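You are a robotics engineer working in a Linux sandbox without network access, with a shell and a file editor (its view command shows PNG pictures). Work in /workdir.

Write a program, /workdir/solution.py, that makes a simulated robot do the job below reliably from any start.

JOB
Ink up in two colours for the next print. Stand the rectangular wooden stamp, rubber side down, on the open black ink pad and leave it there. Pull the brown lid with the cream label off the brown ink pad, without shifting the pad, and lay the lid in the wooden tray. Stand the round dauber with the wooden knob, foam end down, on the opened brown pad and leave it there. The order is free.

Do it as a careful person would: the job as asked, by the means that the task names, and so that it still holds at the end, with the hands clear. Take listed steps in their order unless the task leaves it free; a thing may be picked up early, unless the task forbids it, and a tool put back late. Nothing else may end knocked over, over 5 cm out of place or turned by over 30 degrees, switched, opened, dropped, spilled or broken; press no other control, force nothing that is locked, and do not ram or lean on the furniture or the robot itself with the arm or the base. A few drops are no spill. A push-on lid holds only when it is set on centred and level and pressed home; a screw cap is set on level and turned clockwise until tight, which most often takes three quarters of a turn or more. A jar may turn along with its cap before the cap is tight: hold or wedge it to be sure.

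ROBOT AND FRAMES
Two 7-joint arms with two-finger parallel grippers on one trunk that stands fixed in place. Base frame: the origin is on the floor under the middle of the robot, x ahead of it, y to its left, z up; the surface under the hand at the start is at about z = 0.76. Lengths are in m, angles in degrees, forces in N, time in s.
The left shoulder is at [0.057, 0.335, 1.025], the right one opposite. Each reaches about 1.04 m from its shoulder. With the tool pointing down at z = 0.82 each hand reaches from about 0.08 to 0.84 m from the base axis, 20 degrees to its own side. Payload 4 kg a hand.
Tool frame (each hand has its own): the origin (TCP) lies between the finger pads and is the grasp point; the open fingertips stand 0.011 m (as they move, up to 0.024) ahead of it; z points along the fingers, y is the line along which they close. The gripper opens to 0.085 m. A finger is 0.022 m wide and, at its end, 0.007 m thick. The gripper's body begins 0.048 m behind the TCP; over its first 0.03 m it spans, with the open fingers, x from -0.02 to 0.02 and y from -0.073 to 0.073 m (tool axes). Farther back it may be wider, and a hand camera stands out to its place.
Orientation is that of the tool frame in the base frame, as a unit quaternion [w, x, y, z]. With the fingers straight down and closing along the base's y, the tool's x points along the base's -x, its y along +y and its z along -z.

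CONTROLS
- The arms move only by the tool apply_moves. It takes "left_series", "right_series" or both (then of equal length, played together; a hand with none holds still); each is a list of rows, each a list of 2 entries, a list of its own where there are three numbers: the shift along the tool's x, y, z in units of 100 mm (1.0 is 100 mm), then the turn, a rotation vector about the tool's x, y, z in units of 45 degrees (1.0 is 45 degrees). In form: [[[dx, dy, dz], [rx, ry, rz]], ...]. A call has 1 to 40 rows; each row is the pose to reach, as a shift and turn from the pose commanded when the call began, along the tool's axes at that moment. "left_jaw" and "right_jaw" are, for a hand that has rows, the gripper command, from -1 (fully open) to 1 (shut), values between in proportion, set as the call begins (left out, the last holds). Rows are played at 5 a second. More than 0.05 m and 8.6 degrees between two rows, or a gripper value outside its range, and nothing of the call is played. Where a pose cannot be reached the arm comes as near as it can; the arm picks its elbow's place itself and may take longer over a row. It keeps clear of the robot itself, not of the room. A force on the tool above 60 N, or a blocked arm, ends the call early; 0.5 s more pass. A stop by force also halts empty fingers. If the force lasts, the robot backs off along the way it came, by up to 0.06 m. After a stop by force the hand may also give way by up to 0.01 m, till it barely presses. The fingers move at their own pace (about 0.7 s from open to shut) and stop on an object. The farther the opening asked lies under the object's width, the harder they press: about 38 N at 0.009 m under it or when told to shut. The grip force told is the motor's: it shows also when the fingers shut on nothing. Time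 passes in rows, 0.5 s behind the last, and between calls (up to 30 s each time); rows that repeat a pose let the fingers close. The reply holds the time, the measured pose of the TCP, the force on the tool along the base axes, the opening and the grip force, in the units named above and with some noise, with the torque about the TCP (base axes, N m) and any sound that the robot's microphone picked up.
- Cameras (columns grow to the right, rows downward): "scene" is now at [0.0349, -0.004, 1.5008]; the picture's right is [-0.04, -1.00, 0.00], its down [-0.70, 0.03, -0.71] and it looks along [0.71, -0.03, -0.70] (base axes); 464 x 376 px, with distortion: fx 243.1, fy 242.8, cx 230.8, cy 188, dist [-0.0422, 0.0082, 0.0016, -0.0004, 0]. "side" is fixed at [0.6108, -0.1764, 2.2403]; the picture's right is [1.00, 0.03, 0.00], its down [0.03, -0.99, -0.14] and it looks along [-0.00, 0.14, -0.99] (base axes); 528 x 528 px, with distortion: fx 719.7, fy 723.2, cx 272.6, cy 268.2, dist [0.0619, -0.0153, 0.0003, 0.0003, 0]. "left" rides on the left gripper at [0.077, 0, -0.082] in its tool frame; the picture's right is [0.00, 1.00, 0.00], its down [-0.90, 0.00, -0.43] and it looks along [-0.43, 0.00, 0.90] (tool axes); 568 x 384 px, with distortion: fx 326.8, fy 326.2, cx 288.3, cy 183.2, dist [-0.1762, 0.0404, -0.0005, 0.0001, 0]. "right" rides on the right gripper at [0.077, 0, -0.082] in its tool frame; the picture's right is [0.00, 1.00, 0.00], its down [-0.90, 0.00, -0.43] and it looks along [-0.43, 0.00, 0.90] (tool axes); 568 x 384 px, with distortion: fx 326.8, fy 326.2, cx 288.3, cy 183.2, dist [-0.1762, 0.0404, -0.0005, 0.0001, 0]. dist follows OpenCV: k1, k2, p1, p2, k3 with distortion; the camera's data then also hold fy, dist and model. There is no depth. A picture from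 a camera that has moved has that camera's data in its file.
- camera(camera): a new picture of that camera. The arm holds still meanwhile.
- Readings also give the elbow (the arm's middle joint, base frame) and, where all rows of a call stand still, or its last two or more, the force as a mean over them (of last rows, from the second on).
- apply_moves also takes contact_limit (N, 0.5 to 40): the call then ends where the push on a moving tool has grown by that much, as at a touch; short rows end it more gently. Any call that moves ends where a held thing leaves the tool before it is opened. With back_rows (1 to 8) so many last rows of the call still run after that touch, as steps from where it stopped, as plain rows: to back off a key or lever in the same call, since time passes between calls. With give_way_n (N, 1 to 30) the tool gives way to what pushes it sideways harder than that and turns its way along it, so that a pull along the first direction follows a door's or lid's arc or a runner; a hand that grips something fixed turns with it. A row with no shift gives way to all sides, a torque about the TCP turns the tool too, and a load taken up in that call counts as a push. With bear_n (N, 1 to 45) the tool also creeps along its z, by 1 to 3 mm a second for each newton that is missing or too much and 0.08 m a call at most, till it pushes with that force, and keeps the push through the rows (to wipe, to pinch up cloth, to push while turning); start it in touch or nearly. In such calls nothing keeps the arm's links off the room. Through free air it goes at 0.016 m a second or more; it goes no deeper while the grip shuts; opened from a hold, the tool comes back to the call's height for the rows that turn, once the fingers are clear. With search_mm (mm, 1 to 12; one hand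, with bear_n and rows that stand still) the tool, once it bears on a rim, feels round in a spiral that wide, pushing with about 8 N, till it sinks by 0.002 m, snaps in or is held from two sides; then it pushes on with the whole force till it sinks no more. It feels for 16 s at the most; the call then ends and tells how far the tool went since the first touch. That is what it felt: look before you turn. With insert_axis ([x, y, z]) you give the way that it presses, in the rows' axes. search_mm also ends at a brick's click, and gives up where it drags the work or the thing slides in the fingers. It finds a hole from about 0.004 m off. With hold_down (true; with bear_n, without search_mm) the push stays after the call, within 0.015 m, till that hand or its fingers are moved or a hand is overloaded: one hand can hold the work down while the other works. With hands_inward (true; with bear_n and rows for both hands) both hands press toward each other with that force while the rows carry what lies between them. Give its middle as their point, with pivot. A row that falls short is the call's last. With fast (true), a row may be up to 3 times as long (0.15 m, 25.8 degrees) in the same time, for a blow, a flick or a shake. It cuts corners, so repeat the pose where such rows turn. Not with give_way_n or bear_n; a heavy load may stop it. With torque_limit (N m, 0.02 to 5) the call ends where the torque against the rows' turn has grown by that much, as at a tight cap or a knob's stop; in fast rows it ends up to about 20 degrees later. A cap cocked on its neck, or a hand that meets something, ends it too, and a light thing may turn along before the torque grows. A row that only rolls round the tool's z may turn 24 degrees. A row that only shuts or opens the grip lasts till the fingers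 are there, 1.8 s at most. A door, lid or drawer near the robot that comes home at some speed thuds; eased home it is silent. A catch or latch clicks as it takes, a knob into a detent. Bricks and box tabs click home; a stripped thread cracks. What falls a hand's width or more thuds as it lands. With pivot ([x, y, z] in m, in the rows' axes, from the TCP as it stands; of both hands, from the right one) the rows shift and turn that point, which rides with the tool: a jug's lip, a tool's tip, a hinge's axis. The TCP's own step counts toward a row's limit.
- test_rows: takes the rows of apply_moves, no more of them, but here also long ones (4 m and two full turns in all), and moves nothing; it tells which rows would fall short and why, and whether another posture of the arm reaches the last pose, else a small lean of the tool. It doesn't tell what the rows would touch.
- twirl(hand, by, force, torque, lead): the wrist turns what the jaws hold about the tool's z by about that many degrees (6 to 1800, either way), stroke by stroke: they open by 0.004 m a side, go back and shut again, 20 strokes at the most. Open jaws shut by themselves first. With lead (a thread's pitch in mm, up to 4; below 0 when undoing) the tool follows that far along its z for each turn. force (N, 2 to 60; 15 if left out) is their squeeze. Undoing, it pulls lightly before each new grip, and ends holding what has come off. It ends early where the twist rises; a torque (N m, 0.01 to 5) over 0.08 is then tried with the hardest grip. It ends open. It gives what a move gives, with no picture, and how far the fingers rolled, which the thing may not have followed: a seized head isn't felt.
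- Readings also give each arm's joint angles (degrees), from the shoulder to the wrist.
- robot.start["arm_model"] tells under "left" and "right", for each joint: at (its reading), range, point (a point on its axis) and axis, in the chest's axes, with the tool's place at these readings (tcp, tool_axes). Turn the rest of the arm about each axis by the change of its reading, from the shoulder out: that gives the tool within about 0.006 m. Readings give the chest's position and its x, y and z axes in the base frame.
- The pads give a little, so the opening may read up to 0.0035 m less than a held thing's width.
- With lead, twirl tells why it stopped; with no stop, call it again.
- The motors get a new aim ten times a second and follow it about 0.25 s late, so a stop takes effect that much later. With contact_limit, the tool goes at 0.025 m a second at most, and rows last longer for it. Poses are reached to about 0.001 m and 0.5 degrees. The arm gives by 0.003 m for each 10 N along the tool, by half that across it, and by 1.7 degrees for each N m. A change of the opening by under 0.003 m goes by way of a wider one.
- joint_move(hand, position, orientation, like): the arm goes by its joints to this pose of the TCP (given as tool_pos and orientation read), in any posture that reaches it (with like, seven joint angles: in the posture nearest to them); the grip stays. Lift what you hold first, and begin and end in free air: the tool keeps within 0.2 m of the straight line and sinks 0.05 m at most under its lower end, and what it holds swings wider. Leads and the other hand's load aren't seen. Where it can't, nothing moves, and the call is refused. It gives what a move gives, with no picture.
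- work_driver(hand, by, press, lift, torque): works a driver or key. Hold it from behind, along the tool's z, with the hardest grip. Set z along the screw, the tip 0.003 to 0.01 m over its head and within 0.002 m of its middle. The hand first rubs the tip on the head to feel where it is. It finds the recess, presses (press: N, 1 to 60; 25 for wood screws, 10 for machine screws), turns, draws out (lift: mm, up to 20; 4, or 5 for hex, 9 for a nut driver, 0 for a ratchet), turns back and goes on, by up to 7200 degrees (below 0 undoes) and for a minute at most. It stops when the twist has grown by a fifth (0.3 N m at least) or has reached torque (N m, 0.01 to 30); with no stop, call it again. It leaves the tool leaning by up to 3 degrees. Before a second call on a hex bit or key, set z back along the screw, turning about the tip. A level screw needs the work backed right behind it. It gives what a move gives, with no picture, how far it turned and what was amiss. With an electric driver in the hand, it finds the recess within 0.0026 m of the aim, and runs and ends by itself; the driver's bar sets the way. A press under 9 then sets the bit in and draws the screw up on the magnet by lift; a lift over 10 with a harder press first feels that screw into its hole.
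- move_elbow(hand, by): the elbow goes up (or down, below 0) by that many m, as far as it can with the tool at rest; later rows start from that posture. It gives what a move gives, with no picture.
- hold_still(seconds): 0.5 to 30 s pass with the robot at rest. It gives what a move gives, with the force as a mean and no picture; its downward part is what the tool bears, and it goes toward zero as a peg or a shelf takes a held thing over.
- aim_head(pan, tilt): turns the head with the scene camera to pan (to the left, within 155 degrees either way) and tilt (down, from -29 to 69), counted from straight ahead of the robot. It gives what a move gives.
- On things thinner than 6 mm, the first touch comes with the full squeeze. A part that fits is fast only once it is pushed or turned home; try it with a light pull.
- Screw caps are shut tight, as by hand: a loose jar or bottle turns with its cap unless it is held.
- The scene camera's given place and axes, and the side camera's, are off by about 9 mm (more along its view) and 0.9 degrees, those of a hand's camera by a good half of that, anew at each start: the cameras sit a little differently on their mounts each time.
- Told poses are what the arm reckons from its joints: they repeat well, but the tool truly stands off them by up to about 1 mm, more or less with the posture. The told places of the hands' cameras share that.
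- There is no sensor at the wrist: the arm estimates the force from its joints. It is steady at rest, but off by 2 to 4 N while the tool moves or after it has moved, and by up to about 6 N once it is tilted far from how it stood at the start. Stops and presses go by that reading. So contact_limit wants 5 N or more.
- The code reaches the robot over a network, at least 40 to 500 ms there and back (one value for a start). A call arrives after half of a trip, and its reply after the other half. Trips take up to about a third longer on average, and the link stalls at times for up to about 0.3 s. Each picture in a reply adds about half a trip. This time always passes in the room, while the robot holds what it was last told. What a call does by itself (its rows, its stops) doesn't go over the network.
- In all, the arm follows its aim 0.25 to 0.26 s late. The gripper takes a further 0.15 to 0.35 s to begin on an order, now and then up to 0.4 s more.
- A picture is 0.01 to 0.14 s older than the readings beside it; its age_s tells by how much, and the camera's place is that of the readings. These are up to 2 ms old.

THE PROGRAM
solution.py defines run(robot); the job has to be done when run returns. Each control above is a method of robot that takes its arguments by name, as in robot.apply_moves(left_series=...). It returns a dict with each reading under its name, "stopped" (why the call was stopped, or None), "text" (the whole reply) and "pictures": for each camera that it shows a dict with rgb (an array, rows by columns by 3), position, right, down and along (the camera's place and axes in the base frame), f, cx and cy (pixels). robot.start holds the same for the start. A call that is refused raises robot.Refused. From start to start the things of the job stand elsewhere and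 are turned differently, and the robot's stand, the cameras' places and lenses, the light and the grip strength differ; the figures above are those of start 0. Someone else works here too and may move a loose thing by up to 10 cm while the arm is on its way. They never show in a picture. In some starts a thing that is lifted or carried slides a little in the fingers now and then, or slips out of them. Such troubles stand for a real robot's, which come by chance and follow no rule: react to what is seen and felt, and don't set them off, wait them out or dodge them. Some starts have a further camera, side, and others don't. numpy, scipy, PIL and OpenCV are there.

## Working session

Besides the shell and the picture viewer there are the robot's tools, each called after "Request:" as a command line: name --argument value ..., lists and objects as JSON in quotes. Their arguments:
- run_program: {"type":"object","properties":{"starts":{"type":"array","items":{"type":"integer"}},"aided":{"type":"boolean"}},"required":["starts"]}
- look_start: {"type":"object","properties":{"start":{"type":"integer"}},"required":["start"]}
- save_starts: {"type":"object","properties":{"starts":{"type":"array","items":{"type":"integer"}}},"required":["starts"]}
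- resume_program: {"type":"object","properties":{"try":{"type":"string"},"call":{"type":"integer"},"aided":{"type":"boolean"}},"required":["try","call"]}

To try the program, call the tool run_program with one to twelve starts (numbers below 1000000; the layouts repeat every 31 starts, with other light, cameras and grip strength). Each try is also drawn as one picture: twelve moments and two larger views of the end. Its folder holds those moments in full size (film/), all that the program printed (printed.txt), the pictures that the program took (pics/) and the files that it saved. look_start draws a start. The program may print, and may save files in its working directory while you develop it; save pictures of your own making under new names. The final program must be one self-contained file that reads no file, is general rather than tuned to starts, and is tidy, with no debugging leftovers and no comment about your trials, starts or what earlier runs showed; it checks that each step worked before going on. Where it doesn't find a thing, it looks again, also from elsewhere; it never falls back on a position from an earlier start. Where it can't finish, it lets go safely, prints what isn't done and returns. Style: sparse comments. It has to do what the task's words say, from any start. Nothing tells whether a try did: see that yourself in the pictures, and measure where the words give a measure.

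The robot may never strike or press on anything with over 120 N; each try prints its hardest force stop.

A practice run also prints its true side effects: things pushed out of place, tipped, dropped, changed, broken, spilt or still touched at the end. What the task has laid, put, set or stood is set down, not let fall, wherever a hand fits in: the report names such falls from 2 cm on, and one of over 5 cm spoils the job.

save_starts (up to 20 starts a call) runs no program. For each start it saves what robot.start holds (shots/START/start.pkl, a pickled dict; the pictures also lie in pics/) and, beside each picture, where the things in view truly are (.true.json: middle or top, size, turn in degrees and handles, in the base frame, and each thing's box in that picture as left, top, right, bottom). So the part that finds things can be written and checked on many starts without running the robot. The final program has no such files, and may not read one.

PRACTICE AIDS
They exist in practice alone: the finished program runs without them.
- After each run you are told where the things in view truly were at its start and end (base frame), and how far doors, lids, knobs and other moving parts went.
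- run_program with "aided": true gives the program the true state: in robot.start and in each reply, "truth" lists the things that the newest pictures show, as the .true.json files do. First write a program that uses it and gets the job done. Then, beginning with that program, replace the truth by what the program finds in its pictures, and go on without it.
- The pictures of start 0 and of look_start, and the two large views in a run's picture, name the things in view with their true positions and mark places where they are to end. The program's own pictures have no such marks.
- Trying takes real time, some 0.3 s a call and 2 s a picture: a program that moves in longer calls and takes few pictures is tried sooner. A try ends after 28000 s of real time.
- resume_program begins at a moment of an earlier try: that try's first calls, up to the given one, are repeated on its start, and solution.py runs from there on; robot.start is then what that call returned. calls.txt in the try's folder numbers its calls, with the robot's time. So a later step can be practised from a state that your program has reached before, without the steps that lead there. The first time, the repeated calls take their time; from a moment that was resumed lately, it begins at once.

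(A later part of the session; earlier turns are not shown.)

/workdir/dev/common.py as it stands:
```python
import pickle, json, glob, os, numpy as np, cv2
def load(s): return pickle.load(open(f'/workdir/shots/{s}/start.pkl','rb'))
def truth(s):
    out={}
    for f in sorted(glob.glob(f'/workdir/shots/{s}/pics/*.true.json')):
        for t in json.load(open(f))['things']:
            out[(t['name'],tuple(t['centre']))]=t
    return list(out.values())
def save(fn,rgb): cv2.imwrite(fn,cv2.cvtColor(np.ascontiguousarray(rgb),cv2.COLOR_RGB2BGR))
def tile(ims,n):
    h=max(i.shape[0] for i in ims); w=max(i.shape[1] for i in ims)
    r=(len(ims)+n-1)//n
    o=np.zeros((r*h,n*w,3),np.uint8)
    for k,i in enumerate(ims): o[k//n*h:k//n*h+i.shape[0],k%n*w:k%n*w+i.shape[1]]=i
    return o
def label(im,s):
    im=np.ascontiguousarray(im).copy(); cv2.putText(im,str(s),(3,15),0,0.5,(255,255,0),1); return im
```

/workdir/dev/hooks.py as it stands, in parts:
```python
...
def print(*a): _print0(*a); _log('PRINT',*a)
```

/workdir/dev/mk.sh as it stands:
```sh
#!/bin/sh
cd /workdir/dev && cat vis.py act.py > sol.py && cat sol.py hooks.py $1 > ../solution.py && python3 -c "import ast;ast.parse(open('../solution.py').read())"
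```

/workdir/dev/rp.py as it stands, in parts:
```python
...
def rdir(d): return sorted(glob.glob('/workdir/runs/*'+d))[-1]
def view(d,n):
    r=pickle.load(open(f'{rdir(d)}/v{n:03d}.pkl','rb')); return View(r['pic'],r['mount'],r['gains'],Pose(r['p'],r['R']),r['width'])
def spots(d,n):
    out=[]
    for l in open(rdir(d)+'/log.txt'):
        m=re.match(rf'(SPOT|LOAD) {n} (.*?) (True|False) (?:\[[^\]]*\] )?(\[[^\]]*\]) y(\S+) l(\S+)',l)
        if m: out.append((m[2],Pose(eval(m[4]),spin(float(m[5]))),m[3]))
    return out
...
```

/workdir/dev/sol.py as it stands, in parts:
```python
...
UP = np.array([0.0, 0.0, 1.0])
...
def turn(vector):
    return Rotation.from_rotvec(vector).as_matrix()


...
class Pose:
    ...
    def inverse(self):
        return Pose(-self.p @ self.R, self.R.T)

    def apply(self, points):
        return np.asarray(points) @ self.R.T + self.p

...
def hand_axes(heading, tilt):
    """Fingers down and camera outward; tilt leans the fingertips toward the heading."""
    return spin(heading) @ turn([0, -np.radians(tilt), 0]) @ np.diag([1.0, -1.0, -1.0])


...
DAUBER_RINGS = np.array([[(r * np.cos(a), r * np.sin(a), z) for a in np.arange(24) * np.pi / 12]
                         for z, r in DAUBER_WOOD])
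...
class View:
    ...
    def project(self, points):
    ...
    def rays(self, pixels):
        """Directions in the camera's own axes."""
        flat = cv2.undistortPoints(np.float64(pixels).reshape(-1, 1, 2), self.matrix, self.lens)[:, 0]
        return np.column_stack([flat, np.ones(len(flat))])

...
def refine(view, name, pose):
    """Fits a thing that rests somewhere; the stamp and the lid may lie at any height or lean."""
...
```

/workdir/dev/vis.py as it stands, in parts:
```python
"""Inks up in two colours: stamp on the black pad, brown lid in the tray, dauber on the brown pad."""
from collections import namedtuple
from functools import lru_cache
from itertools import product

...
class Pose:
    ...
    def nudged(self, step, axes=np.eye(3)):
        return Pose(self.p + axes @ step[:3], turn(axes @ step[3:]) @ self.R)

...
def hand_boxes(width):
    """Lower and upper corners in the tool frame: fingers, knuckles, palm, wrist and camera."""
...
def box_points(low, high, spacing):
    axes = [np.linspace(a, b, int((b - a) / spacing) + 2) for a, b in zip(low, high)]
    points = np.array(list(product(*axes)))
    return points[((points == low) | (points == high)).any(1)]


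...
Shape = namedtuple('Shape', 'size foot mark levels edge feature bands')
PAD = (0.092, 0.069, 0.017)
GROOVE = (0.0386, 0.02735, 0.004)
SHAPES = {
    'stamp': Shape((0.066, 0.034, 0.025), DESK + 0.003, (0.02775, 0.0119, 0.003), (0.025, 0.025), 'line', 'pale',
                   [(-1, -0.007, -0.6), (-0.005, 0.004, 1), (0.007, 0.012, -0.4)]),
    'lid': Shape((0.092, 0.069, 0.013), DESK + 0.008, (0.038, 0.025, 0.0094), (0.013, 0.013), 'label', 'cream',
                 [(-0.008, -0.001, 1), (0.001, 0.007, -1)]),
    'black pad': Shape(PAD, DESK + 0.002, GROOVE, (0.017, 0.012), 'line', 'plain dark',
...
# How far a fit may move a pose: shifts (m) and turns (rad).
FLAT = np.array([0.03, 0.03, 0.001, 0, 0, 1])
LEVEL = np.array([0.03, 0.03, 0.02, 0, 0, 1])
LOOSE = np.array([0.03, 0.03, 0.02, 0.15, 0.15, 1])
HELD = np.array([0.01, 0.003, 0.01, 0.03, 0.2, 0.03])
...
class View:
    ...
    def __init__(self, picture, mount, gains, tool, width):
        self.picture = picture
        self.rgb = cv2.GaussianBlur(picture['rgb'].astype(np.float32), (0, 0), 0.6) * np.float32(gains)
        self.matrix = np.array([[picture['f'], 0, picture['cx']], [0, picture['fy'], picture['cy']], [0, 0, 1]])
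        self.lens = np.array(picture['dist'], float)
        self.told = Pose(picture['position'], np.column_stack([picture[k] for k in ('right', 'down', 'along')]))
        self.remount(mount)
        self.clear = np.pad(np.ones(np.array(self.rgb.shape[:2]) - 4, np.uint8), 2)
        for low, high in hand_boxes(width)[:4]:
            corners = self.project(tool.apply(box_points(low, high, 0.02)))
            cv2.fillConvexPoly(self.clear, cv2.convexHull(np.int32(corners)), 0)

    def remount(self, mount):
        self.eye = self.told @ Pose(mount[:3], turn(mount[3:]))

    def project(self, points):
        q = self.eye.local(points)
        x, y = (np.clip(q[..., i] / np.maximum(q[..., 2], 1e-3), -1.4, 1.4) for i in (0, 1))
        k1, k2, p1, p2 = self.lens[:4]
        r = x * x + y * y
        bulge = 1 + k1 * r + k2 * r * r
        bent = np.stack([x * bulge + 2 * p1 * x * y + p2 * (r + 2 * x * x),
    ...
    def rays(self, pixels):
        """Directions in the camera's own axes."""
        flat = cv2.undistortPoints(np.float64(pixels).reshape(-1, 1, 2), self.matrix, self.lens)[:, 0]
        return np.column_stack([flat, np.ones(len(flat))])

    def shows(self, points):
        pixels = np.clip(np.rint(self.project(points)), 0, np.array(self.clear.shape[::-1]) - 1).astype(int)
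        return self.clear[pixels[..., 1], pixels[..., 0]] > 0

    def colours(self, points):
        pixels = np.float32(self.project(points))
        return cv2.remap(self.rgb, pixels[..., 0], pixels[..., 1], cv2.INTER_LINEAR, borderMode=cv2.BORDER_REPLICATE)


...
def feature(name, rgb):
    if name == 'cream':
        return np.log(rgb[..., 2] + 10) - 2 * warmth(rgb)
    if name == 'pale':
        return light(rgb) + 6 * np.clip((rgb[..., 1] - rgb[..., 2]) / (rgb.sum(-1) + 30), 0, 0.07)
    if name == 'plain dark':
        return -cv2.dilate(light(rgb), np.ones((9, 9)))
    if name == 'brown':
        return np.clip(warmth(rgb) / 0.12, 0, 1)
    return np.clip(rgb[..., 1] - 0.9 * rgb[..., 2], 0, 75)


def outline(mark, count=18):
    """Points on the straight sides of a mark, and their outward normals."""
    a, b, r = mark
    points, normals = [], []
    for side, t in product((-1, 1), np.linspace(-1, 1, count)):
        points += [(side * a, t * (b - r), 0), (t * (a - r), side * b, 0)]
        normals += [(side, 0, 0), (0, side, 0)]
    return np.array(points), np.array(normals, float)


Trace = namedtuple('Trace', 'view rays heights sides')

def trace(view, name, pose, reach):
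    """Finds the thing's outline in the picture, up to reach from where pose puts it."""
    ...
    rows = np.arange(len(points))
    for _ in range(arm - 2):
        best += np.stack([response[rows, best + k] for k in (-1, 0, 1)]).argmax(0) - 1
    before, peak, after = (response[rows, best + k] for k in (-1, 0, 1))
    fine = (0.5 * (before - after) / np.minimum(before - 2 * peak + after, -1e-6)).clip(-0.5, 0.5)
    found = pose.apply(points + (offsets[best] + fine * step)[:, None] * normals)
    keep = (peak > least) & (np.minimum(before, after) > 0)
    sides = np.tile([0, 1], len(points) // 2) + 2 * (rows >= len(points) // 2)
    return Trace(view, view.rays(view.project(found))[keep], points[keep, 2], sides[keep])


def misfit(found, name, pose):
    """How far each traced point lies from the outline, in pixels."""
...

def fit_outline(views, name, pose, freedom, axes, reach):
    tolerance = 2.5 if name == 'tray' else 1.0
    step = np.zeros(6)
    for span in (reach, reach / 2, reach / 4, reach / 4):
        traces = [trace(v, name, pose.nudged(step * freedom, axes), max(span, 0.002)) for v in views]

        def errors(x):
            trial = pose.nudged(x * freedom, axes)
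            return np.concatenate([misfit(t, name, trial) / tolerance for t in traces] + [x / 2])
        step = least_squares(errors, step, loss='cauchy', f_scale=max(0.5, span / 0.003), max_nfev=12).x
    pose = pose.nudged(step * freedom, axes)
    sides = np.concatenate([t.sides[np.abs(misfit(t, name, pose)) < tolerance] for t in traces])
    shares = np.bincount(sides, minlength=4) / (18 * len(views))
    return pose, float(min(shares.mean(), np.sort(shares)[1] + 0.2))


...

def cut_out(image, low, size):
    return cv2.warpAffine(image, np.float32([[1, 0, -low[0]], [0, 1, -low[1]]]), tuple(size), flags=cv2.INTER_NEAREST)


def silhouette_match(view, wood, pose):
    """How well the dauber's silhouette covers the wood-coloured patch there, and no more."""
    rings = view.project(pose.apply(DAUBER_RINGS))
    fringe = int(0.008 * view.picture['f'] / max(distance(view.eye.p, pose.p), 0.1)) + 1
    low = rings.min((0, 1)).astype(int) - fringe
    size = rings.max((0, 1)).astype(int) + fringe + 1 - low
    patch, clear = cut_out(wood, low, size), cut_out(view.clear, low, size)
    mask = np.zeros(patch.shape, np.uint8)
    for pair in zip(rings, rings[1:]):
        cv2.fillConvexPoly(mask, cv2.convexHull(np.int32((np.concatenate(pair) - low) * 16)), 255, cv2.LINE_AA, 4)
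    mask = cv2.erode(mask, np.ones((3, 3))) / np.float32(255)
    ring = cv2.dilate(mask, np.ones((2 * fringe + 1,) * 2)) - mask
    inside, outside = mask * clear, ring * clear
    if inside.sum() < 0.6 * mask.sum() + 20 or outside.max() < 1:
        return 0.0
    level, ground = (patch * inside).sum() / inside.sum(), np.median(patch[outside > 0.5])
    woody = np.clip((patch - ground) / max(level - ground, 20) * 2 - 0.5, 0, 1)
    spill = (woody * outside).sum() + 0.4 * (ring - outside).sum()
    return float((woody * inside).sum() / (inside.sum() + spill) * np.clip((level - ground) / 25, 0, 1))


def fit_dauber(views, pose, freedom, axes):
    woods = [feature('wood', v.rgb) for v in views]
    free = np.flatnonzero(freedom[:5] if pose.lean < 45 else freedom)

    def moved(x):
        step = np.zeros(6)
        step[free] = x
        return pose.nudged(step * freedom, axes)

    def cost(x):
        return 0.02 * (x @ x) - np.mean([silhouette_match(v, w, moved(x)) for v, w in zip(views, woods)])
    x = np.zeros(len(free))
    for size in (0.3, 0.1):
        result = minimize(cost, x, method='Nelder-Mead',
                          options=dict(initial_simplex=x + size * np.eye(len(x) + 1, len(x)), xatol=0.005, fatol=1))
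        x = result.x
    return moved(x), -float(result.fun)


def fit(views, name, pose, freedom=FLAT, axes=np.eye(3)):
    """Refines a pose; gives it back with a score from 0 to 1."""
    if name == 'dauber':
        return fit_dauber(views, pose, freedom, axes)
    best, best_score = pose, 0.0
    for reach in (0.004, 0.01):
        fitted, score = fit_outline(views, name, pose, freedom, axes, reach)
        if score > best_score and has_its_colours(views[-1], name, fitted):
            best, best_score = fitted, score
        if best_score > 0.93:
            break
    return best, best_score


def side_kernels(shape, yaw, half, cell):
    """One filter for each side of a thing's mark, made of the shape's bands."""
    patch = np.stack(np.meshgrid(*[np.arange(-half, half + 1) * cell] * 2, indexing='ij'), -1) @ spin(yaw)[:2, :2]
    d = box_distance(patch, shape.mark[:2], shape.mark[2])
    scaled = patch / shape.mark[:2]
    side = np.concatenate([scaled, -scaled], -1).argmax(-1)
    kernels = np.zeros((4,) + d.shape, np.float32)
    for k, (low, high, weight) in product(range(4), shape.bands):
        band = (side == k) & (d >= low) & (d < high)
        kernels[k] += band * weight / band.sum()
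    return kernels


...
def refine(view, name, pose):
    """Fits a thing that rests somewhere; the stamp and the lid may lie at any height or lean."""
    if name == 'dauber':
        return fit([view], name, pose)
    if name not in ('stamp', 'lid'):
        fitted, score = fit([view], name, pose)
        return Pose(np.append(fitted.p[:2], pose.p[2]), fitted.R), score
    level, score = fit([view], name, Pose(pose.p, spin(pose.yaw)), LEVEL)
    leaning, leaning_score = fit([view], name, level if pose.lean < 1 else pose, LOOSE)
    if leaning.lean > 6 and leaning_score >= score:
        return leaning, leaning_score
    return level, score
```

```bash
cd /workdir/dev; for s in 2 24 11; do echo == $s; grep -E "dauber|brown pad|set_down|let_go" ../runs/012_start$s/log.txt | awk '/^GRIP dauber/{f=1} f' | head -22 | sed -E 's/np.float64//g; s/([0-9]\.[0-9]{4})[0-9]*/\1/g; s/q\[[^]]*\]//; s/<[a-z_<>]*//' | cut -c1-150; done
```

```text
== 2
GRIP dauber right [0.0, 0.0, 0.052] y0.0 l180.0 (0.025, 0.055, 0.0)
SPOT 36 dauber True [0.7139, -0.3958, 0.7603] y0.0 l0.0 [0.95] confirm
LOAD 37 dauber True [0.0013, -0.0, 0.0525] [0.7149, -0.3957, 0.7604] y-0.0 l0.2 [0.76]
LOAD 38 dauber True [-0.0011, 0.001, 0.0574] [0.5516, -0.0725, 0.7906] y29.8 l1.5 [0.69]
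SPOT 38 brown pad True [0.5917, -0.0485, 0.76] y-0.2 l0.0 [0.76, 0.76, 0.11, 0.06] deliver
LOAD 39 dauber True [-0.0019, 0.0013, 0.0597] [0.5908, -0.0495, 0.7913] y29.7 l2.4 [0.7]
  lower r t266 [0.5937, -0.0452, 0.8441] y30 t1 F[-0.9, 0.2, 1.0] w0.0252 g20.0   
  lower r t269 [0.5936, -0.0452, 0.8303] y30 t1 F[0.9, -0.8, 3.3] w0.0252 g19.7  stopped in row 10 (right hand): the force on the tool changed by as m
  set_width r t271 [0.5936, -0.0452, 0.8303] y30 t1 F[0.5, -0.6, 1.8] w0.0504 g0.0   
  let_go r t272 [0.5926, -0.0454, 0.8799] y31 t1 F[1.4, -0.1, 0.6] w0.0504 g0.0   
SPOT 40 dauber True [0.5922, -0.0486, 0.7707] y30.2 l0.0 [0.74, 0.78, 0.42] look_close
SPOT 40 brown pad True [0.5906, -0.0503, 0.76] y0.1 l0.0 [1.0] is_placed
PLACED dauber False [0.0016, 0.0017, 0.0107] y30.0 l0.0
SPOT 41 brown pad True [0.5908, -0.0503, 0.76] y0.3 l0.0 [0.99] look_close
SPOT 42 dauber True [0.5922, -0.0486, 0.7707] y30.2 l0.0 [0.74, 0.78, 0.42] look_close
GRIP dauber right [0.0, 0.0, 0.052] y0.0 l180.0 (0.025, 0.055, 0.0)
SPOT 43 dauber True [0.5912, -0.0494, 0.7709] y30.2 l0.0 [0.85] confirm
LOAD 44 dauber True [0.0006, 0.0006, 0.052] [0.592, -0.0499, 0.7709] y30.2 l3.5 [0.69]
LOAD 45 dauber True [0.0004, 0.0008, 0.054] [0.5541, -0.0729, 0.7925] y30.2 l1.4 [0.68]
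SPOT 45 brown pad True [0.5908, -0.0503, 0.76] y0.3 l0.0 [0.71, 0.71, 0.07, 0.08] deliver
LOAD 46 dauber True [0.0001, 0.0009, 0.056] [0.5903, -0.0511, 0.7913] y30.7 l3.7 [0.7]
  lower r t305 [0.5968, -0.0445, 0.8401] y30 t8 F[0.0, -1.3, 1.3] w0.0264 g15.6   
== 24
GRIP dauber right [0.0, 0.0, 0.052] y30.0 l180.0 (0.025, 0.055, 0.0)
SPOT 41 dauber True [0.4586, -0.0941, 0.7604] y0.0 l0.0 [0.95] confirm
LOAD 42 dauber True [-0.0009, 0.001, 0.0549] [0.4579, -0.0949, 0.758] y-0.0 l3.0 [0.69]
LOAD 43 dauber True [-0.0013, 0.001, 0.0579] [0.5021, -0.0216, 0.7908] y-1.0 l1.4 [0.7]
SPOT 43 brown pad True [0.5431, 0.0004, 0.76] y-1.1 l0.0 [0.81] deliver
LOAD 44 dauber True [-0.0028, 0.0022, 0.0627] [0.5422, -0.0014, 0.7939] y-0.9 l2.1 [0.7]
  lower r t377 [0.5445, 0.0052, 0.8473] y29 t1 F[0.5, -1.6, 1.6] w0.0239 g23.5   
  lower r t380 [0.5453, 0.005, 0.8302] y29 t1 F[1.5, -2.4, 2.0] w0.0243 g24.0  stopped in row 11 (right hand): the force on the tool changed by as muc
LOAD 45 dauber True [-0.0062, 0.0017, 0.0657] [0.5004, -0.0226, 0.7954] y-1.1 l0.4 [0.7]
SPOT 45 brown pad True [0.5433, 0.0005, 0.76] y-1.0 l0.0 [0.85] deliver
LOAD 46 dauber True [-0.0078, 0.0021, 0.0671] [0.5417, -0.0013, 0.7971] y-1.1 l1.0 [0.7]
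  lower r t393 [0.5496, 0.0082, 0.8513] y29 t1 F[0.3, -2.3, 0.6] w0.0243 g23.0   
  lower r t396 [0.5497, 0.0074, 0.8314] y29 t1 F[0.5, -0.7, 0.2] w0.0247 g23.2   
LOAD 47 dauber True [-0.0088, 0.0018, 0.0695] [0.5041, -0.0222, 0.7959] y-1.1 l1.9 [0.72]
SPOT 47 brown pad True [0.5435, 0.0003, 0.76] y-1.1 l0.0 [0.88] deliver
LOAD 48 dauber True [-0.0093, 0.0021, 0.0723] [0.5434, -0.0007, 0.7957] y-1.1 l2.7 [0.71]
  lower r t410 [0.5562, 0.0101, 0.8549] y29 t5 F[0.6, -2.6, 0.6] w0.0243 g23.5   
  lower r t413 [0.5555, 0.0106, 0.8359] y29 t5 F[-0.2, -1.7, -0.3] w0.0243 g24.4   
LOAD 49 dauber True [-0.0099, 0.0024, 0.0751] [0.5064, -0.0207, 0.7967] y-1.1 l0.7 [0.72]
SPOT 49 brown pad True [0.5435, 0.0001, 0.76] y-0.9 l0.0 [0.82] deliver
LOAD 50 dauber True [-0.01, 0.0027, 0.0767] [0.5433, -0.0004, 0.7975] y-1.0 l2.8 [0.72]
  lower r t426 [0.5614, 0.0128, 0.8579] y29 t9 F[0.8, -1.2, 0.3] w0.0243 g24.0   
== 11
GRIP dauber right [0.0, 0.0, 0.052] y0.0 l180.0 (0.025, 0.055, 0.0)
SPOT 101 dauber True [0.5344, -0.3613, 0.7603] y0.0 l0.0 [0.95] confirm
LOAD 102 dauber True [0.0007, -0.0004, 0.0531] [0.5349, -0.3604, 0.7594] y-0.0 l0.9 [0.75]
LOAD 103 dauber True [-0.0021, 0.001, 0.06] [0.4972, -0.0225, 0.7868] y29.3 l1.7 [0.69]
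SPOT 103 brown pad True [0.5395, 0.0015, 0.76] y-0.3 l0.0 [0.89] deliver
LOAD 104 dauber True [-0.0037, 0.0014, 0.0629] [0.5378, 0.0012, 0.7955] y29.9 l2.5 [0.69]
  lower r t695 [0.5438, 0.0046, 0.8472] y29 t2 F[-0.4, -0.4, 0.7] w0.0248 g28.1   
  lower r t698 [0.5445, 0.0045, 0.8295] y29 t2 F[-0.9, -1.3, 1.5] w0.0248 g28.7   
LOAD 105 dauber True [-0.0063, 0.0019, 0.0662] [0.4991, -0.0219, 0.7953] y29.8 l1.0 [0.7]
SPOT 105 brown pad True [0.5393, 0.0014, 0.76] y-0.2 l0.0 [0.93] deliver
LOAD 106 dauber True [-0.0066, 0.0016, 0.0677] [0.539, 0.0009, 0.7967] y29.8 l3.5 [0.68]
  lower r t707 [0.5489, 0.0073, 0.8511] y30 t4 F[-0.7, 0.1, 0.6] w0.0248 g28.8   
  lower r t710 [0.5497, 0.0069, 0.8327] y30 t5 F[-0.9, -0.5, 0.0] w0.0248 g28.7   
LOAD 107 dauber True [-0.0081, 0.002, 0.0712] [0.5007, -0.0204, 0.7958] y29.8 l0.4 [0.71]
SPOT 107 brown pad True [0.5395, 0.0016, 0.76] y-0.4 l0.0 [0.89] deliver
LOAD 108 dauber True [-0.0102, 0.0026, 0.0732] [0.5377, -0.0004, 0.7967] y29.7 l2.9 [0.65]
  lower r t719 [0.556, 0.0113, 0.8556] y29 t8 F[-0.5, -1.1, 0.5] w0.0248 g28.2   
  lower r t722 [0.5573, 0.0117, 0.836] y29 t8 F[-0.6, 0.0, -0.2] w0.0248 g27.7   
LOAD 109 dauber True [-0.01, 0.0029, 0.0762] [0.5047, -0.0188, 0.7961] y29.8 l3.5 [0.67]
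SPOT 109 brown pad True [0.5395, 0.0016, 0.76] y-0.4 l0.0 [0.79, 0.79, 0.26, 0.04, 0.08, 0.08] deliver
LOAD 110 dauber True [-0.0108, 0.0037, 0.0793] [0.5385, -0.0, 0.796] y29.4 l3.3 [0.68]
  lower r t732 [0.5655, 0.0168, 0.8585] y29 t14 F[-0.5, 0.4, 0.8] w0.0248 g28.3   
```

```bash
cd /workdir/dev; python3 - <<'E'
from rp import *
ims=[]
def sil(v,p,im,col):
    rings=v.project(p.apply(DAUBER_RINGS)); m=np.zeros(im.shape[:2],np.uint8)
    for pair in zip(rings,rings[1:]): cv2.fillConvexPoly(m,cv2.convexHull(np.int32(np.concatenate(pair)*2)),255)
    c,_=cv2.findContours(m,cv2.RETR_EXTERNAL,cv2.CHAIN_APPROX_NONE); cv2.drawContours(im,c,-1,col,1)
for d,n in [('012_start2',37),('012_start2',39),('012_start24',44),('012_start11',104),('012_start2',40),('012_start2',36)]:
    r=pickle.load(open(f'{rdir(d)}/v{n:03d}.pkl','rb')); v=view(d,n); im=cv2.resize(v.picture['rgb'],None,fx=2,fy=2)
    tool=Pose(r['p'],r['R'])
    p=tool@Pose(UP*0.052,hand_axes(0,0)).inverse() if n not in(40,36) else spots(d,n)[0][1]
    if n==40: p=Pose(np.append(p.p[:2],0.777))
    sil(v,p,im,(0,255,0))
    c,_=cv2.findContours(cv2.resize(1-v.clear,None,fx=2,fy=2),cv2.RETR_LIST,cv2.CHAIN_APPROX_NONE); cv2.drawContours(im,c,-1,(255,0,0),1)
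    u=np.int32(v.project(p.apply(UP*0.035))*2); x0=max(0,u[0]-240); y0=min(max(0,u[1]-200),768-420)
    ims.append(label(im[y0:y0+420,x0:x0+480].copy(),f'{d} {n}'))
save('sheet.png',tile(ims,3))
E
```

```text
(no output)
```

View /workdir/dev/sheet.png

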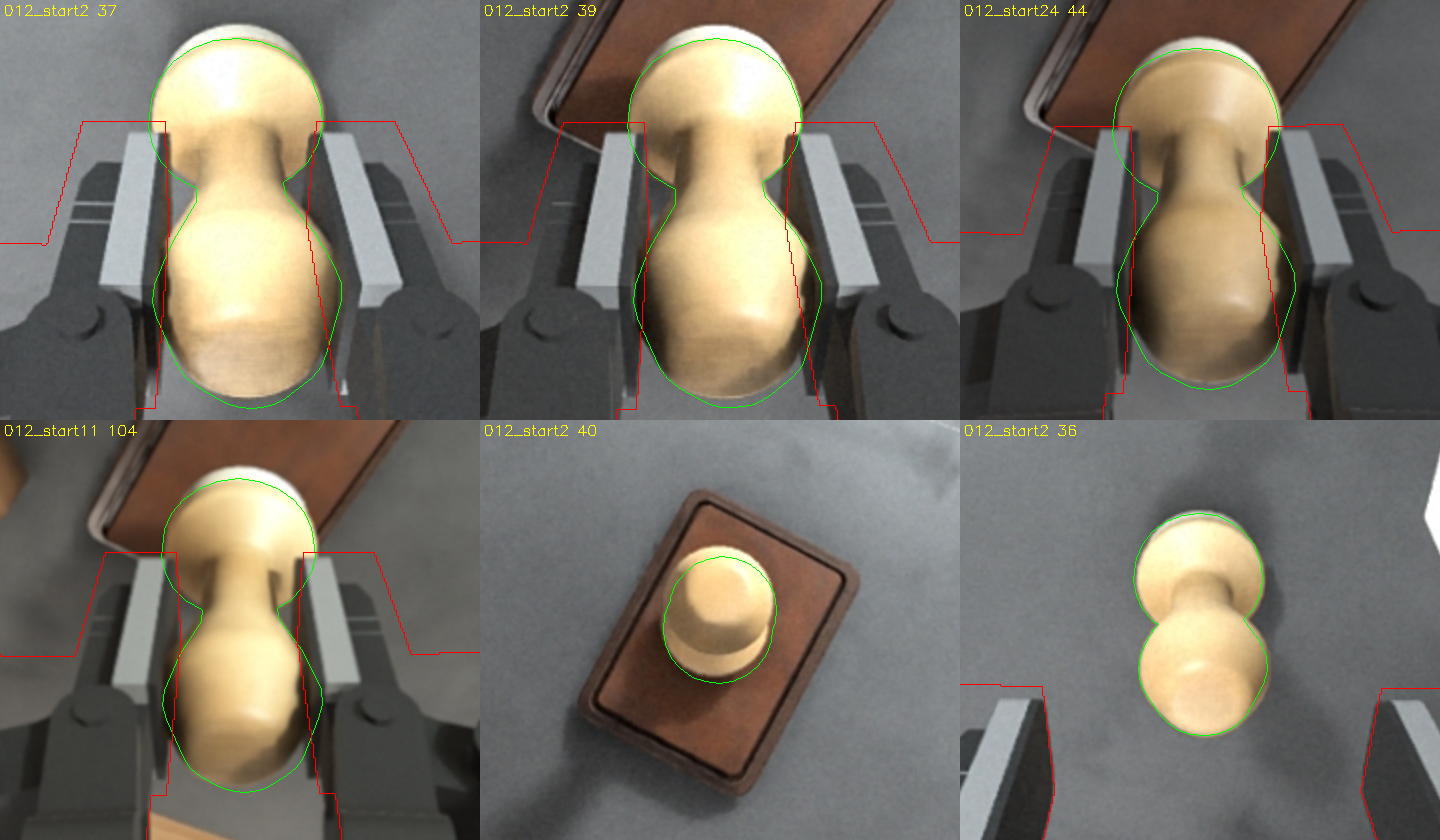

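```bash
cd /workdir/dev; cp vis.py vis_old.py; cp act.py act_old.py; cat t2.py; cat data.py; python3 - <<'E'
import re
s=open('vis.py').read()
s=s.replace('''from collections import namedtuple
''','''from collections import namedtuple
from copy import copy
''')
s=s.replace('''        for low, high in hand_boxes(width)[:4]:
            corners = self.project(tool.apply(box_points(low, high, 0.02)))
            cv2.fillConvexPoly(self.clear, cv2.convexHull(np.int32(corners)), 0)
''','''        for low, high in hand_boxes(width)[:4]:
            self.hide(tool.apply(box_points(low, high, 0.02)))

    def hide(self, body):
        cv2.fillConvexPoly(self.clear, cv2.convexHull(np.int32(self.project(body))), 0)

    def without(self, bodies):
        view = copy(self)
        view.clear = self.clear.copy()
        for body in bodies:
            view.hide(body)
        return view
''')
s=s.replace('''    return np.clip(rgb[..., 1] - 0.9 * rgb[..., 2], 0, 75)
''','''    red, green, blue = np.moveaxis(rgb, -1, 0)
    return np.clip(350 * (green - blue - 0.5 * np.abs(red - green)) / (green + 40), 0, 55)
''')
s=s.replace("Trace = namedtuple('Trace', 'view rays heights sides')","Trace = namedtuple('Trace', 'view rays heights sides hidden')")
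s=s.replace('''    return Trace(view, view.rays(view.project(found))[keep], points[keep, 2], sides[keep])
''','''    hidden = ~view.shows(probes[:, np.abs(offsets) < 2 * pixel]).all(1) & ~keep
    return Trace(view, view.rays(view.project(found))[keep], points[keep, 2], sides[keep], sides[hidden])
''')
old=s[s.index('def fit_outline('):s.index('def cut_out(')]
new='''def fit_outline(view, name, pose, freedom, axes, reach):
    tolerance = 2.5 if name == 'tray' else 1.0
    step = np.zeros(6)
    for span in (reach, reach / 2, reach / 4, reach / 4):
        found = trace(view, name, pose.nudged(step * freedom, axes), max(span, 0.002))

        def errors(x):
            return np.append(misfit(found, name, pose.nudged(x * freedom, axes)) / tolerance, x / 2)
        step = least_squares(errors, step, loss='cauchy', f_scale=max(0.5, span / 0.003), max_nfev=12).x
    pose = pose.nudged(step * freedom, axes)
    hits = np.bincount(found.sides[np.abs(misfit(found, name, pose)) < tolerance], minlength=4) / SIDE_POINTS
    hidden = np.bincount(found.hidden, minlength=4) / SIDE_POINTS
    # A hidden stretch counts half as much as the stretches in view do.
    shares = hits + 0.5 * hidden * hits.mean() / max(1 - hidden.mean(), 0.33)
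    return pose, float(min(shares.mean(), np.sort(shares)[1] + 0.2))


def has_its_colours(view, name, pose):
    shape = SHAPES[name]
    points, normals = outline(shape.mark)

    def typical(measure, offset, share=50):
        band = pose.apply(points + offset * normals + UP * shape.size[2])
        values = measure(view.colours(band[None])[0])[view.shows(band)]
        return np.percentile(values, share) if len(values) else np.nan
    if name == 'lid':
        return typical(warmth, 0.004) > 0.055 and typical(light, -0.005) > typical(light, 0.004) + 0.3
    if name == 'stamp':
        lettered = typical(light, -0.008, 20) < typical(light, 0.002) - 0.25
        return lettered and (typical(warmth, 0.002) > 0.03 or typical(light, 0.002) > 5.4)
    if name == 'black pad':
        plain = abs(typical(light, -0.004, 75) - typical(light, -0.007, 25)) < 0.6
        return plain and typical(warmth, -0.004) < 0.05 and typical(light, -0.004) < 4.9
    return typical(warmth, -0.004) > max(0.08, 1.5 * typical(warmth, 0.018, 30)) and typical(light, -0.004) < 5.1


'''
s=s.replace(old,new)
s=s.replace('def outline(mark, count=18):','def outline(mark):').replace('np.linspace(-1, 1, count)','np.linspace(-1, 1, SIDE_POINTS)')
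s=s.replace("PAD = (0.092, 0.069, 0.017)\n","SIDE_POINTS = 18\nPAD = (0.092, 0.069, 0.017)\n")
old=s[s.index('def silhouette_match('):s.index('def side_kernels(')]
new=old.replace('def silhouette_match(view, wood, pose):','def silhouette_match(view, wood, pose, doubt=0.4):').replace('0.4 * (ring - outside)','doubt * (ring - outside)')
new=new.replace('''def fit_dauber(views, pose, freedom, axes):
    woods = [feature('wood', v.rgb) for v in views]
''','''def fit_dauber(view, pose, freedom, axes):
    wood = feature('wood', view.rgb)
    doubt = 0 if freedom is HELD else 0.4
''').replace("np.mean([silhouette_match(v, w, moved(x)) for v, w in zip(views, woods)])","silhouette_match(view, wood, moved(x), doubt)")
new=new.replace('def fit(views,','def fit(view,').replace('fit_dauber(views,','fit_dauber(view,').replace('fit_outline(views,','fit_outline(view,').replace('views[-1]','view')
s=s.replace(old,new)
s=s.replace('fit([view],','fit(view,')
s=s.replace('FLAT = np.array([0.03, 0.03, 0.001, 0, 0, 1])','FLAT = np.array([0.03, 0.03, 0.001, 0, 0, 1])\nSLIDE = np.array([0.03, 0.03, 0, 0, 0, 1])')
s=s.replace('''    if name == 'dauber':
        return fit(view, name, pose)
''','''    if name == 'dauber':
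        return fit(view, name, pose, SLIDE)
''')
open('vis.py','w').write(s)
a=open('act.py').read().replace('fit([view],','fit(view,'); open('act.py','w').write(a)
E
./mk.sh
```

```text
from t1 import *
from multiprocessing import Pool
cv2.setNumThreads(1)
C=pickle.load(open('cal2.pkl','rb'))
USE={'stamp':[0,2,3,5,13,14,15,22,33],'lid':[0,1,2,3,5,6,9,13,23,25,33],'black pad':[0,1,2,3,5,9,13,14,15,33],'brown pad':[0,1,2,3,22,30,31,32,37],'tray':[0,1,2,5,6,14,22,30,31],'dauber':[0,1,2,3,9,14,22,31,32,33,34]}
def job(a):
    run,name=a; out=[]
    for f in frames(run):
        if f['i'] not in USE[name] or f['cam']=='scene': continue
        v=mk(f,*C[run,f['cam']]); tp=tpose(f,name)
        mid=v.eye.p+v.eye.R[:,2]*(SHAPES[name].foot-v.eye.p[2])/v.eye.R[2,2]
        t0=time.time(); LY=0; res=[]
        for k,g in enumerate(guesses(v,name,mid,0.33,4)):
            p,s=refine(v,name,g); res.append((s,k,p))
            if name=='dauber':
                w=feature('wood',v.rgb); q=max(lying_daubers(g.p),key=lambda q:silhouette_match(v,w,q)); p2,s2=refine(v,name,q)
                if tp is not None and distance(p.p[:2],tp.p[:2])<0.012: LY=s2
                else: res.append((s2,k,p2))
        vis=False
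        if tp is not None:
            sz=np.array(SHAPES[name].size); cs=tp.apply([[i*sz[0]/2,j*sz[1]/2,sz[2]] for i in(-1,1) for j in(-1,1)]); px=v.project(cs)
            vis=bool(v.shows(cs).all() and px[:,1].max()<300 and abs(tp.p[2]-SHAPES[name].foot)<0.004)
            if name=='brown pad' and f['i']<29: vis=False
            if name=='black pad' and f['i']>18: vis=False
        good=[r for r in res if tp is not None and distance(r[2].p[:2],tp.p[:2])<0.012]
        bad=[r for r in res if tp is None or distance(r[2].p[:2],tp.p[:2])>0.03]
        g=max(good,key=lambda r:r[0]) if good else None; b=max(bad,key=lambda r:r[0]) if bad else None
        out.append(dict(run=run[-11:],i=f['i'],tag=f['tag'],vis=vis,ly=LY,g=g and g[0],k=g and g[1],b=b and b[0],bp=b and b[2].p.round(3),e=g and (g[2].p-tp.p)[:2]*1000,ey=g and wrap(g[2].yaw-tp.yaw,180),t=time.time()-t0,d=tp and distance(tp.p,v.eye.p)))
    return out
if __name__=='__main__':
  for name in sys.argv[1:]:
    with Pool(2) as P: O=sum(P.map(job,[(r,name) for r in RUNS]),[])
    V=[o for o in O if o['vis']]; G=[o for o in V if o['g'] is not None]
    print('==',name,'visible',len(V),'time',round(np.mean([o['t'] for o in O]),2),'score pct',np.percentile([o['g'] for o in G],[0,5,25,50]).round(2),'rank',np.bincount([o['k'] for o in G]))
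    E=np.array([o['e'] for o in G if o['g']>0.5 and o['d']<0.45]); print(' err mean',E.mean(0).round(1),'sd',E.std(0).round(1),'max',abs(E).max(0).round(1),'yaw',np.max([abs(o['ey']) for o in G if o['g']>0.5]).round(1))
    if name=='dauber': print(' lying',sorted([(round(o['ly'],2),round(o['g'],2),o['i']) for o in G])[::-1][:8])
    print(' low:',[(o['run'][-7:],o['i'],o['g'] and round(o['g'],2),round(o['d'],2)) for o in sorted(V,key=lambda o:o['g'] or 0)[:12]])
    print(' false:',[(o['run'][-7:],o['i'],round(o['b'],2),o['bp'][:2].tolist()) for o in sorted(O,key=lambda o:-(o['b'] or 0))[:8]])
from common import *
def frames(run):
    out=[]
    for f in sorted(glob.glob(run+'/p[0-9]*_*.pkl')):
        r=pickle.load(open(f,'rb')); b=os.path.basename(f)[:-4].split('_')
        out.append(dict(i=int(b[0][1:]),cam=b[1],tag=b[2],pic=r['pictures'][b[1]],truth=r.get('truth',[]),r=r))
    return out
RUNS=sorted(glob.glob('/workdir/runs/007_*')+glob.glob('/workdir/runs/008_*'))
NAMES={'stamp':'wooden stamp','black':'black ink pad','brown':'sepia ink pad','tray':'tray for finished cards','dauber':'ink dauber','lid':'ink pad lid'}
def tr(fr,kind):
    for t in fr['truth']:
        if t['name']==NAMES[kind]:
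            if kind=='lid' and t['centre'][2]<0.7675 and t['centre'][0]>0.68 and t['centre'][1]<-0.03: continue
            return t
```

```bash
cd /workdir/dev; python3 - <<'E'
s=open('vis.py').read()
old=s[s.index('def has_its_colours('):s.index('def cut_out(')]
new='''def has_its_colours(view, name, pose):
    shape = SHAPES[name]
    points, normals = outline(shape.mark)

    def band(measure, offset):
        places = pose.apply(points + offset * normals + UP * shape.size[2])
        return np.where(view.shows(places), measure(view.colours(places[None])[0]), np.nan)

    def typical(values, share=50):
        return np.nanpercentile(values, share) if np.isfinite(values).any() else np.nan
    if name == 'lid':
        return typical(band(warmth, 0.004)) > 0.055 and typical(band(light, -0.005) - band(light, 0.004)) > 0.3
    if name == 'stamp':
        lettered = typical(band(light, -0.008) - band(light, 0.002), 20) < -0.2
        return lettered and (typical(band(warmth, 0.002)) > 0.03 or typical(band(light, 0.002)) > 5.4)
    tint, brightness = typical(band(warmth, -0.004)), typical(band(light, -0.004))
    if name == 'black pad':
        return tint < 0.05 and brightness < 4.9 and typical(abs(band(light, -0.004) - band(light, -0.007))) < 0.12
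    return tint > 0.08 and tint > 1.5 * typical(band(warmth, 0.018), 35) and brightness < 5.1


'''
s=s.replace(old,new); open('vis.py','w').write(s)
E
./mk.sh; head -20 t1.py; time python3 t2.py stamp lid 'black pad' 'brown pad' tray dauber 2>&1 | sed 's/np.float64//g' | cut -c1-420
```

```text
from data import *
from vis import *
import m1,time,sys
KN={'stamp':'stamp','lid':'lid','black pad':'black','brown pad':'brown','tray':'tray','dauber':'dauber'}
def tpose(f,name):
    t=tr(f,KN[name])
    if t is None: return None
    return Pose(t['centre'][:2]+[t['foot_top_z'][0]],spin(t['yaw']))
def mk(f,m,g):
    r=f['r']; h=f['cam']; q=r[h+'_orientation']
    return View(f['pic'],m,g,Pose(r[h+'_tool_pos'],Rotation.from_quat(q,scalar_first=True).as_matrix()),r[h+'_width'])
def calibrate(views,pose):
    x=np.zeros(9); sc=np.array([.003,.003,.006,.006,.006,.006,.02,.02,.1])
    poses=[fit([v],'lid',pose,LEVEL,reach=0.012)[0] for v in views]
    traces=[trace(v,'lid',p,0.002) for v,p in zip(views,poses)]
    def unpack(x):
        x=x*sc
        for v in views: v.remount(x[:6])
        return pose.nudged(np.array([x[6],x[7],0,0,0,x[8]]))
    def err(x):
== stamp visible 36 time 0.96 score pct [0.69 0.81 1.   1.  ] rank [24  9  1]
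 err mean [0.5 0.1] sd [0.8 1.2] max [2.3 4.3] yaw 0.9
 low: [('_start9', 2, None, 0.45), ('_start6', 2, None, 0.46), ('start11', 2, 0.69, 0.43), ('_start7', 2, 0.76, 0.44), ('_start2', 2, 0.83, 0.46), ('start24', 2, 0.88, 0.44), ('_start2', 14, 1.0, 0.22), ('_start2', 15, 1.0, 0.18), ('_start3', 2, 1.0, 0.47), ('_start3', 14, 1.0, 0.23), ('_start3', 15, 1.0, 0.19), ('_start7', 14, 1.0, 0.22)]
 false: [('_start3', 5, 0.62, [0.764, 0.108]), ('_start2', 15, 0.57, [0.784, 0.151]), ('start10', 15, 0.51, [0.79, 0.201]), ('_start2', 22, 0.44, [0.55, -0.011]), ('start12', 5, 0.39, [0.385, 0.032]), ('_start8', 33, 0.38, [0.388, -0.203]), ('start10', 5, 0.37, [0.784, 0.196]), ('_start2', 5, 0.37, [0.755, 0.118])]
== lid visible 72 time 0.97 score pct [1. 1. 1. 1.] rank [70]
 err mean [ 0. -0.] sd [0.7 0.7] max [1.8 1.8] yaw 0.9
 low: [('_start2', 0, None, 0.56), ('_start3', 0, None, 0.57), ('_start2', 1, 1.0, 0.5), ('_start2', 5, 1.0, 0.28), ('_start2', 6, 1.0, 0.19), ('_start2', 9, 1.0, 0.28), ('_start2', 25, 1.0, 0.24), ('_start3', 1, 1.0, 0.51), ('_start3', 5, 1.0, 0.29), ('_start3', 6, 1.0, 0.19), ('_start3', 9, 1.0, 0.29), ('_start3', 25, 1.0, 0.25)]
 false: [('start10', 2, 0.75, [0.589, -0.001]), ('start11', 25, 0.6, [0.496, 0.009]), ('start12', 6, 0.55, [0.584, 0.023]), ('start24', 1, 0.53, [0.542, 0.031]), ('start24', 2, 0.42, [0.733, 0.204]), ('start10', 5, 0.39, [0.839, 0.167]), ('_start5', 2, 0.37, [0.782, 0.204]), ('_start4', 5, 0.24, [0.785, 0.168])]
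== black pad visible 36 time 0.65 score pct [0.24 0.31 0.44 1.  ] rank [18  1  1]
 err mean [0.1 0.1] sd [0.6 0.7] max [1.1 1.2] yaw 0.9
 low: [('_start2', 2, None, 0.57), ('_start3', 2, None, 0.57), ('_start7', 2, None, 0.52), ('_start7', 3, None, 0.51), ('_start9', 2, None, 0.53), ('start10', 2, None, 0.53), ('start10', 3, None, 0.51), ('start11', 3, None, 0.51), ('start12', 3, None, 0.5), ('start24', 3, None, 0.5), ('_start4', 3, None, 0.51), ('_start5', 2, None, 0.53)]
 false: [('_start2', 3, 0.79, [0.855, -0.089]), ('start10', 3, 0.72, [0.848, -0.039]), ('_start8', 3, 0.72, [0.852, -0.041]), ('_start4', 3, 0.71, [0.801, -0.041]), ('start11', 3, 0.67, [0.802, -0.041]), ('_start3', 33, 0.53, [0.397, -0.333]), ('start24', 2, 0.49, [0.93, 0.355]), ('start10', 0, 0.47, [0.755, 0.479])]
== brown pad visible 26 time 0.69 score pct [0.   0.12 0.67 0.71] rank [19  4  1  1]
 err mean [ 0.6 -0.8] sd [1. 3.] max [ 2.5 11.6] yaw 0.9
 low: [('_start7', 32, None, 0.27), ('start12', 31, 0.0, 0.21), ('start12', 37, 0.0, 0.19), ('start11', 37, 0.61, 0.2), ('_start3', 32, 0.64, 0.31), ('_start7', 37, 0.66, 0.19), ('_start9', 37, 0.66, 0.19), ('_start3', 37, 0.67, 0.19), ('_start6', 37, 0.69, 0.19), ('_start8', 37, 0.7, 0.19), ('start10', 37, 0.7, 0.19), ('start24', 37, 0.7, 0.18)]
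 false: [('start11', 1, 0.68, [0.559, 0.029]), ('start11', 0, 0.67, [0.564, -0.026]), ('_start5', 1, 0.65, [0.62, 0.027]), ('_start2', 22, 0.64, [0.574, -0.022]), ('start24', 0, 0.62, [0.561, -0.025]), ('_start4', 1, 0.62, [0.558, 0.024]), ('start11', 37, 0.61, [0.516, 0.1]), ('_start8', 30, 0.61, [0.599, 0.134])]
== tray visible 31 time 0.39 score pct [0.88 0.91 0.94 0.99] rank [31]
 err mean [-0.5  0.6] sd [0.6 0.7] max [2.2 1.6] yaw 1.0
 low: [('start12', 30, 0.88, 0.32), ('_start2', 0, 0.9, 0.44), ('_start2', 22, 0.92, 0.32), ('_start2', 30, 0.93, 0.32), ('_start9', 0, 0.93, 0.45), ('start10', 30, 0.93, 0.33), ('start11', 0, 0.94, 0.44), ('_start9', 22, 0.94, 0.33), ('start12', 22, 0.94, 0.32), ('_start3', 30, 0.96, 0.33), ('_start9', 30, 0.96, 0.33), ('start24', 0, 0.96, 0.46)]
 false: [('start12', 30, 0.64, [0.302, -0.062]), ('start12', 22, 0.62, [0.302, -0.059]), ('start12', 6, 0.6, [0.51, 0.167]), ('_start6', 2, 0.57, [0.505, 0.213]), ('start12', 31, 0.55, [0.505, 0.166]), ('_start2', 0, 0.53, [0.319, 0.334]), ('_start2', 1, 0.53, [0.317, -0.328]), ('_start3', 0, 0.53, [0.32, 0.331])]
== dauber visible 42 time 0.42 score pct [0.75 0.83 0.85 0.91] rank [41  1]
 err mean [ 0.2 -0. ] sd [0.9 0.8] max [2.1 1.7] yaw 88.0
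 lying [(0.71, 0.83, 32), (0.7, 0.9, 32), (0.6, 0.94, 34), (0.6, 0.94, 34), (0.6, 0.88, 34), (0.59, 0.94, 34), (0.59, 0.93, 34), (0.59, 0.92, 34)]
 low: [('_start8', 34, 0.75, 0.2), ('_start9', 3, 0.81, 0.45), ('_start9', 32, 0.83, 0.27), ('_start6', 1, 0.84, 0.47), ('start12', 1, 0.84, 0.44), ('start10', 1, 0.84, 0.43), ('_start7', 1, 0.84, 0.46), ('_start8', 1, 0.85, 0.45), ('start11', 1, 0.85, 0.45), ('_start8', 32, 0.85, 0.24), ('_start4', 1, 0.85, 0.44), ('_start5', 3, 0.85, 0.44)]
 false: [('_start6', 14, 0.66, [0.814, 0.115]), ('_start3', 14, 0.65, [0.814, 0.116]), ('_start7', 14, 0.65, [0.713, 0.167]), ('start11', 14, 0.63, [0.764, 0.167]), ('_start2', 14, 0.63, [0.813, 0.118]), ('_start4', 14, 0.63, [0.764, 0.168]), ('start12', 14, 0.63, [0.763, 0.167]), ('_start4', 2, 0.63, [0.765, 0.169])]
real	4m13.251s
user	7m28.451s
sys	0m25.311s
```

```bash
cd /workdir/dev; python3 - <<'E'
from rp import *
def ps(p): return f'{np.round(p.p,4).tolist()} y{p.yaw:.1f} l{p.lean:.1f}'
print('in hand dauber')
for d,ns in [('012_start2',(37,38,39)),('012_start24',(42,43,44,46,48)),('012_start11',(102,103,104,106,108))]:
  for n in ns:
    r=pickle.load(open(f'{rdir(d)}/v{n:03d}.pkl','rb')); v=view(d,n); tool=Pose(r['p'],r['R'])
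    nom=Pose(UP*0.052,hand_axes(0,0)).inverse()
    out=[]
    for off in (Pose((0,0,0)),Pose((0.003,0,-0.006),turn([0,0.15,0]))):
        p,s=fit(v,'dauber',tool@off@nom,HELD,tool.R); h=tool.inverse()@p
        out.append(f'{np.round(h.p*1000,1).tolist()} pitch{np.degrees(h.R[0,2]):.1f} s{s:.2f}')
    print(d,n,*out)
v=view('012_start2',40); print('on pad',[(ps(p),round(s,2)) for p,s in [refine(v,'dauber',Pose((0.5936,-0.0452,0.777)))]])
v=view('012_start11',21); print('stamp',[(ps(p),round(s,2)) for p,s in [refine(v,'stamp',spots('012_start11',21)[0][1])]])
def body(name,pose):
    a,b,c=SHAPES[name].size; return pose.apply(box_points((-a/2-0.002,-b/2-0.002,-0.001),(a/2+0.002,b/2+0.002,c+0.001),0.03))
for d,n in [('012_start24',28),('012_start24',36),('012_start2',32),('012_start2',31),('012_start2',30),('012_start11',19),('012_start11',20),('012_start2',38),('012_start24',21),('012_start12',26)]:
    S=spots(d,n); v=view(d,n)
    if len(S)<2: print(d,n,[s[0] for s in S]); continue
    (a,pa,_),(b,pb,_)=S[:2]
    p,s=refine(v.without([body(a,pa)]),b,pb); p0,s0=refine(v,b,pb); print(d,n,b,ps(pb),'->',ps(p),round(s,2),'unmasked',round(s0,2))
E
```

```text
in hand dauber
012_start2 37 [1.4, 0.1, 50.9] pitch1.8 s0.92 [2.1, 0.1, 50.5] pitch1.5 s0.88
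012_start2 38 [-0.0, 0.3, 53.4] pitch2.3 s0.86 [7.5, -0.9, 42.3] pitch-6.0 s0.83
012_start2 39 [1.0, -0.1, 50.9] pitch2.3 s0.92 [1.9, -0.1, 50.3] pitch1.9 s0.88
012_start24 42 [0.1, 0.3, 53.2] pitch1.2 s0.90 [0.5, 0.4, 53.5] pitch0.1 s0.85
012_start24 43 [0.1, -0.0, 53.3] pitch0.9 s0.94 [0.6, 0.0, 53.6] pitch-0.2 s0.89
012_start24 44 [0.9, 0.6, 51.5] pitch1.1 s0.94 [1.8, 0.6, 51.1] pitch0.6 s0.91
012_start24 46 [-1.8, 0.3, 53.2] pitch1.7 s0.94 [-0.9, 0.2, 52.3] pitch1.7 s0.89
012_start24 48 [-1.9, 0.0, 53.1] pitch2.4 s0.94 [-1.1, -0.0, 52.7] pitch1.9 s0.88
012_start11 102 [1.0, -0.2, 51.0] pitch1.5 s0.94 [1.9, -0.3, 50.3] pitch1.2 s0.90
012_start11 103 [-0.5, 0.4, 53.5] pitch2.8 s0.85 [0.8, 0.3, 51.9] pitch2.1 s0.80
012_start11 104 [0.6, 0.0, 51.3] pitch2.0 s0.91 [1.9, 0.1, 50.2] pitch1.7 s0.87
012_start11 106 [-0.4, 0.1, 52.0] pitch2.7 s0.89 [0.8, 0.1, 50.9] pitch2.5 s0.84
012_start11 108 [-3.1, 0.7, 52.9] pitch5.2 s0.76 [2.9, 1.0, 51.9] pitch-0.4 s0.71
on pad [('[0.5946, -0.0465, 0.777] y0.0 l0.0', 0.92)]
stamp [('[0.8092, -0.011, 0.7786] y-73.2 l0.0', 1.0)]
012_start24 28 tray [0.5663, 0.1368, 0.76] y1.5 l0.0 -> [0.5629, 0.1403, 0.76] y0.7 l0.0 0.67 unmasked 0.68
012_start24 36 tray [0.5611, 0.1431, 0.76] y-0.8 l0.0 -> [0.5608, 0.1431, 0.76] y-0.7 l0.0 0.68 unmasked 0.72
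012_start2 32 ['lid']
012_start2 31 tray [0.5165, 0.2411, 0.76] y52.3 l0.0 -> [0.515, 0.2421, 0.76] y52.4 l0.0 0.77 unmasked 0.72
012_start2 30 ['lid']
012_start11 19 black pad [0.8093, -0.0089, 0.762] y-73.6 l0.0 -> [0.8092, -0.009, 0.762] y-73.8 l0.0 0.88 unmasked 0.88
012_start11 20 ['stamp']
012_start2 38 brown pad [0.5917, -0.0485, 0.76] y-0.2 l0.0 -> [0.5913, -0.0497, 0.76] y0.2 l0.0 0.82 unmasked 0.83
012_start24 21 black pad [0.8091, -0.0082, 0.762] y-73.5 l0.0 -> [0.8099, -0.0068, 0.762] y-73.8 l0.0 0.83 unmasked 0.0
012_start12 26 black pad [0.8082, -0.009, 0.762] y-73.6 l0.0 -> [0.8082, -0.009, 0.762] y-73.6 l0.0 0.0 unmasked 0.0
```

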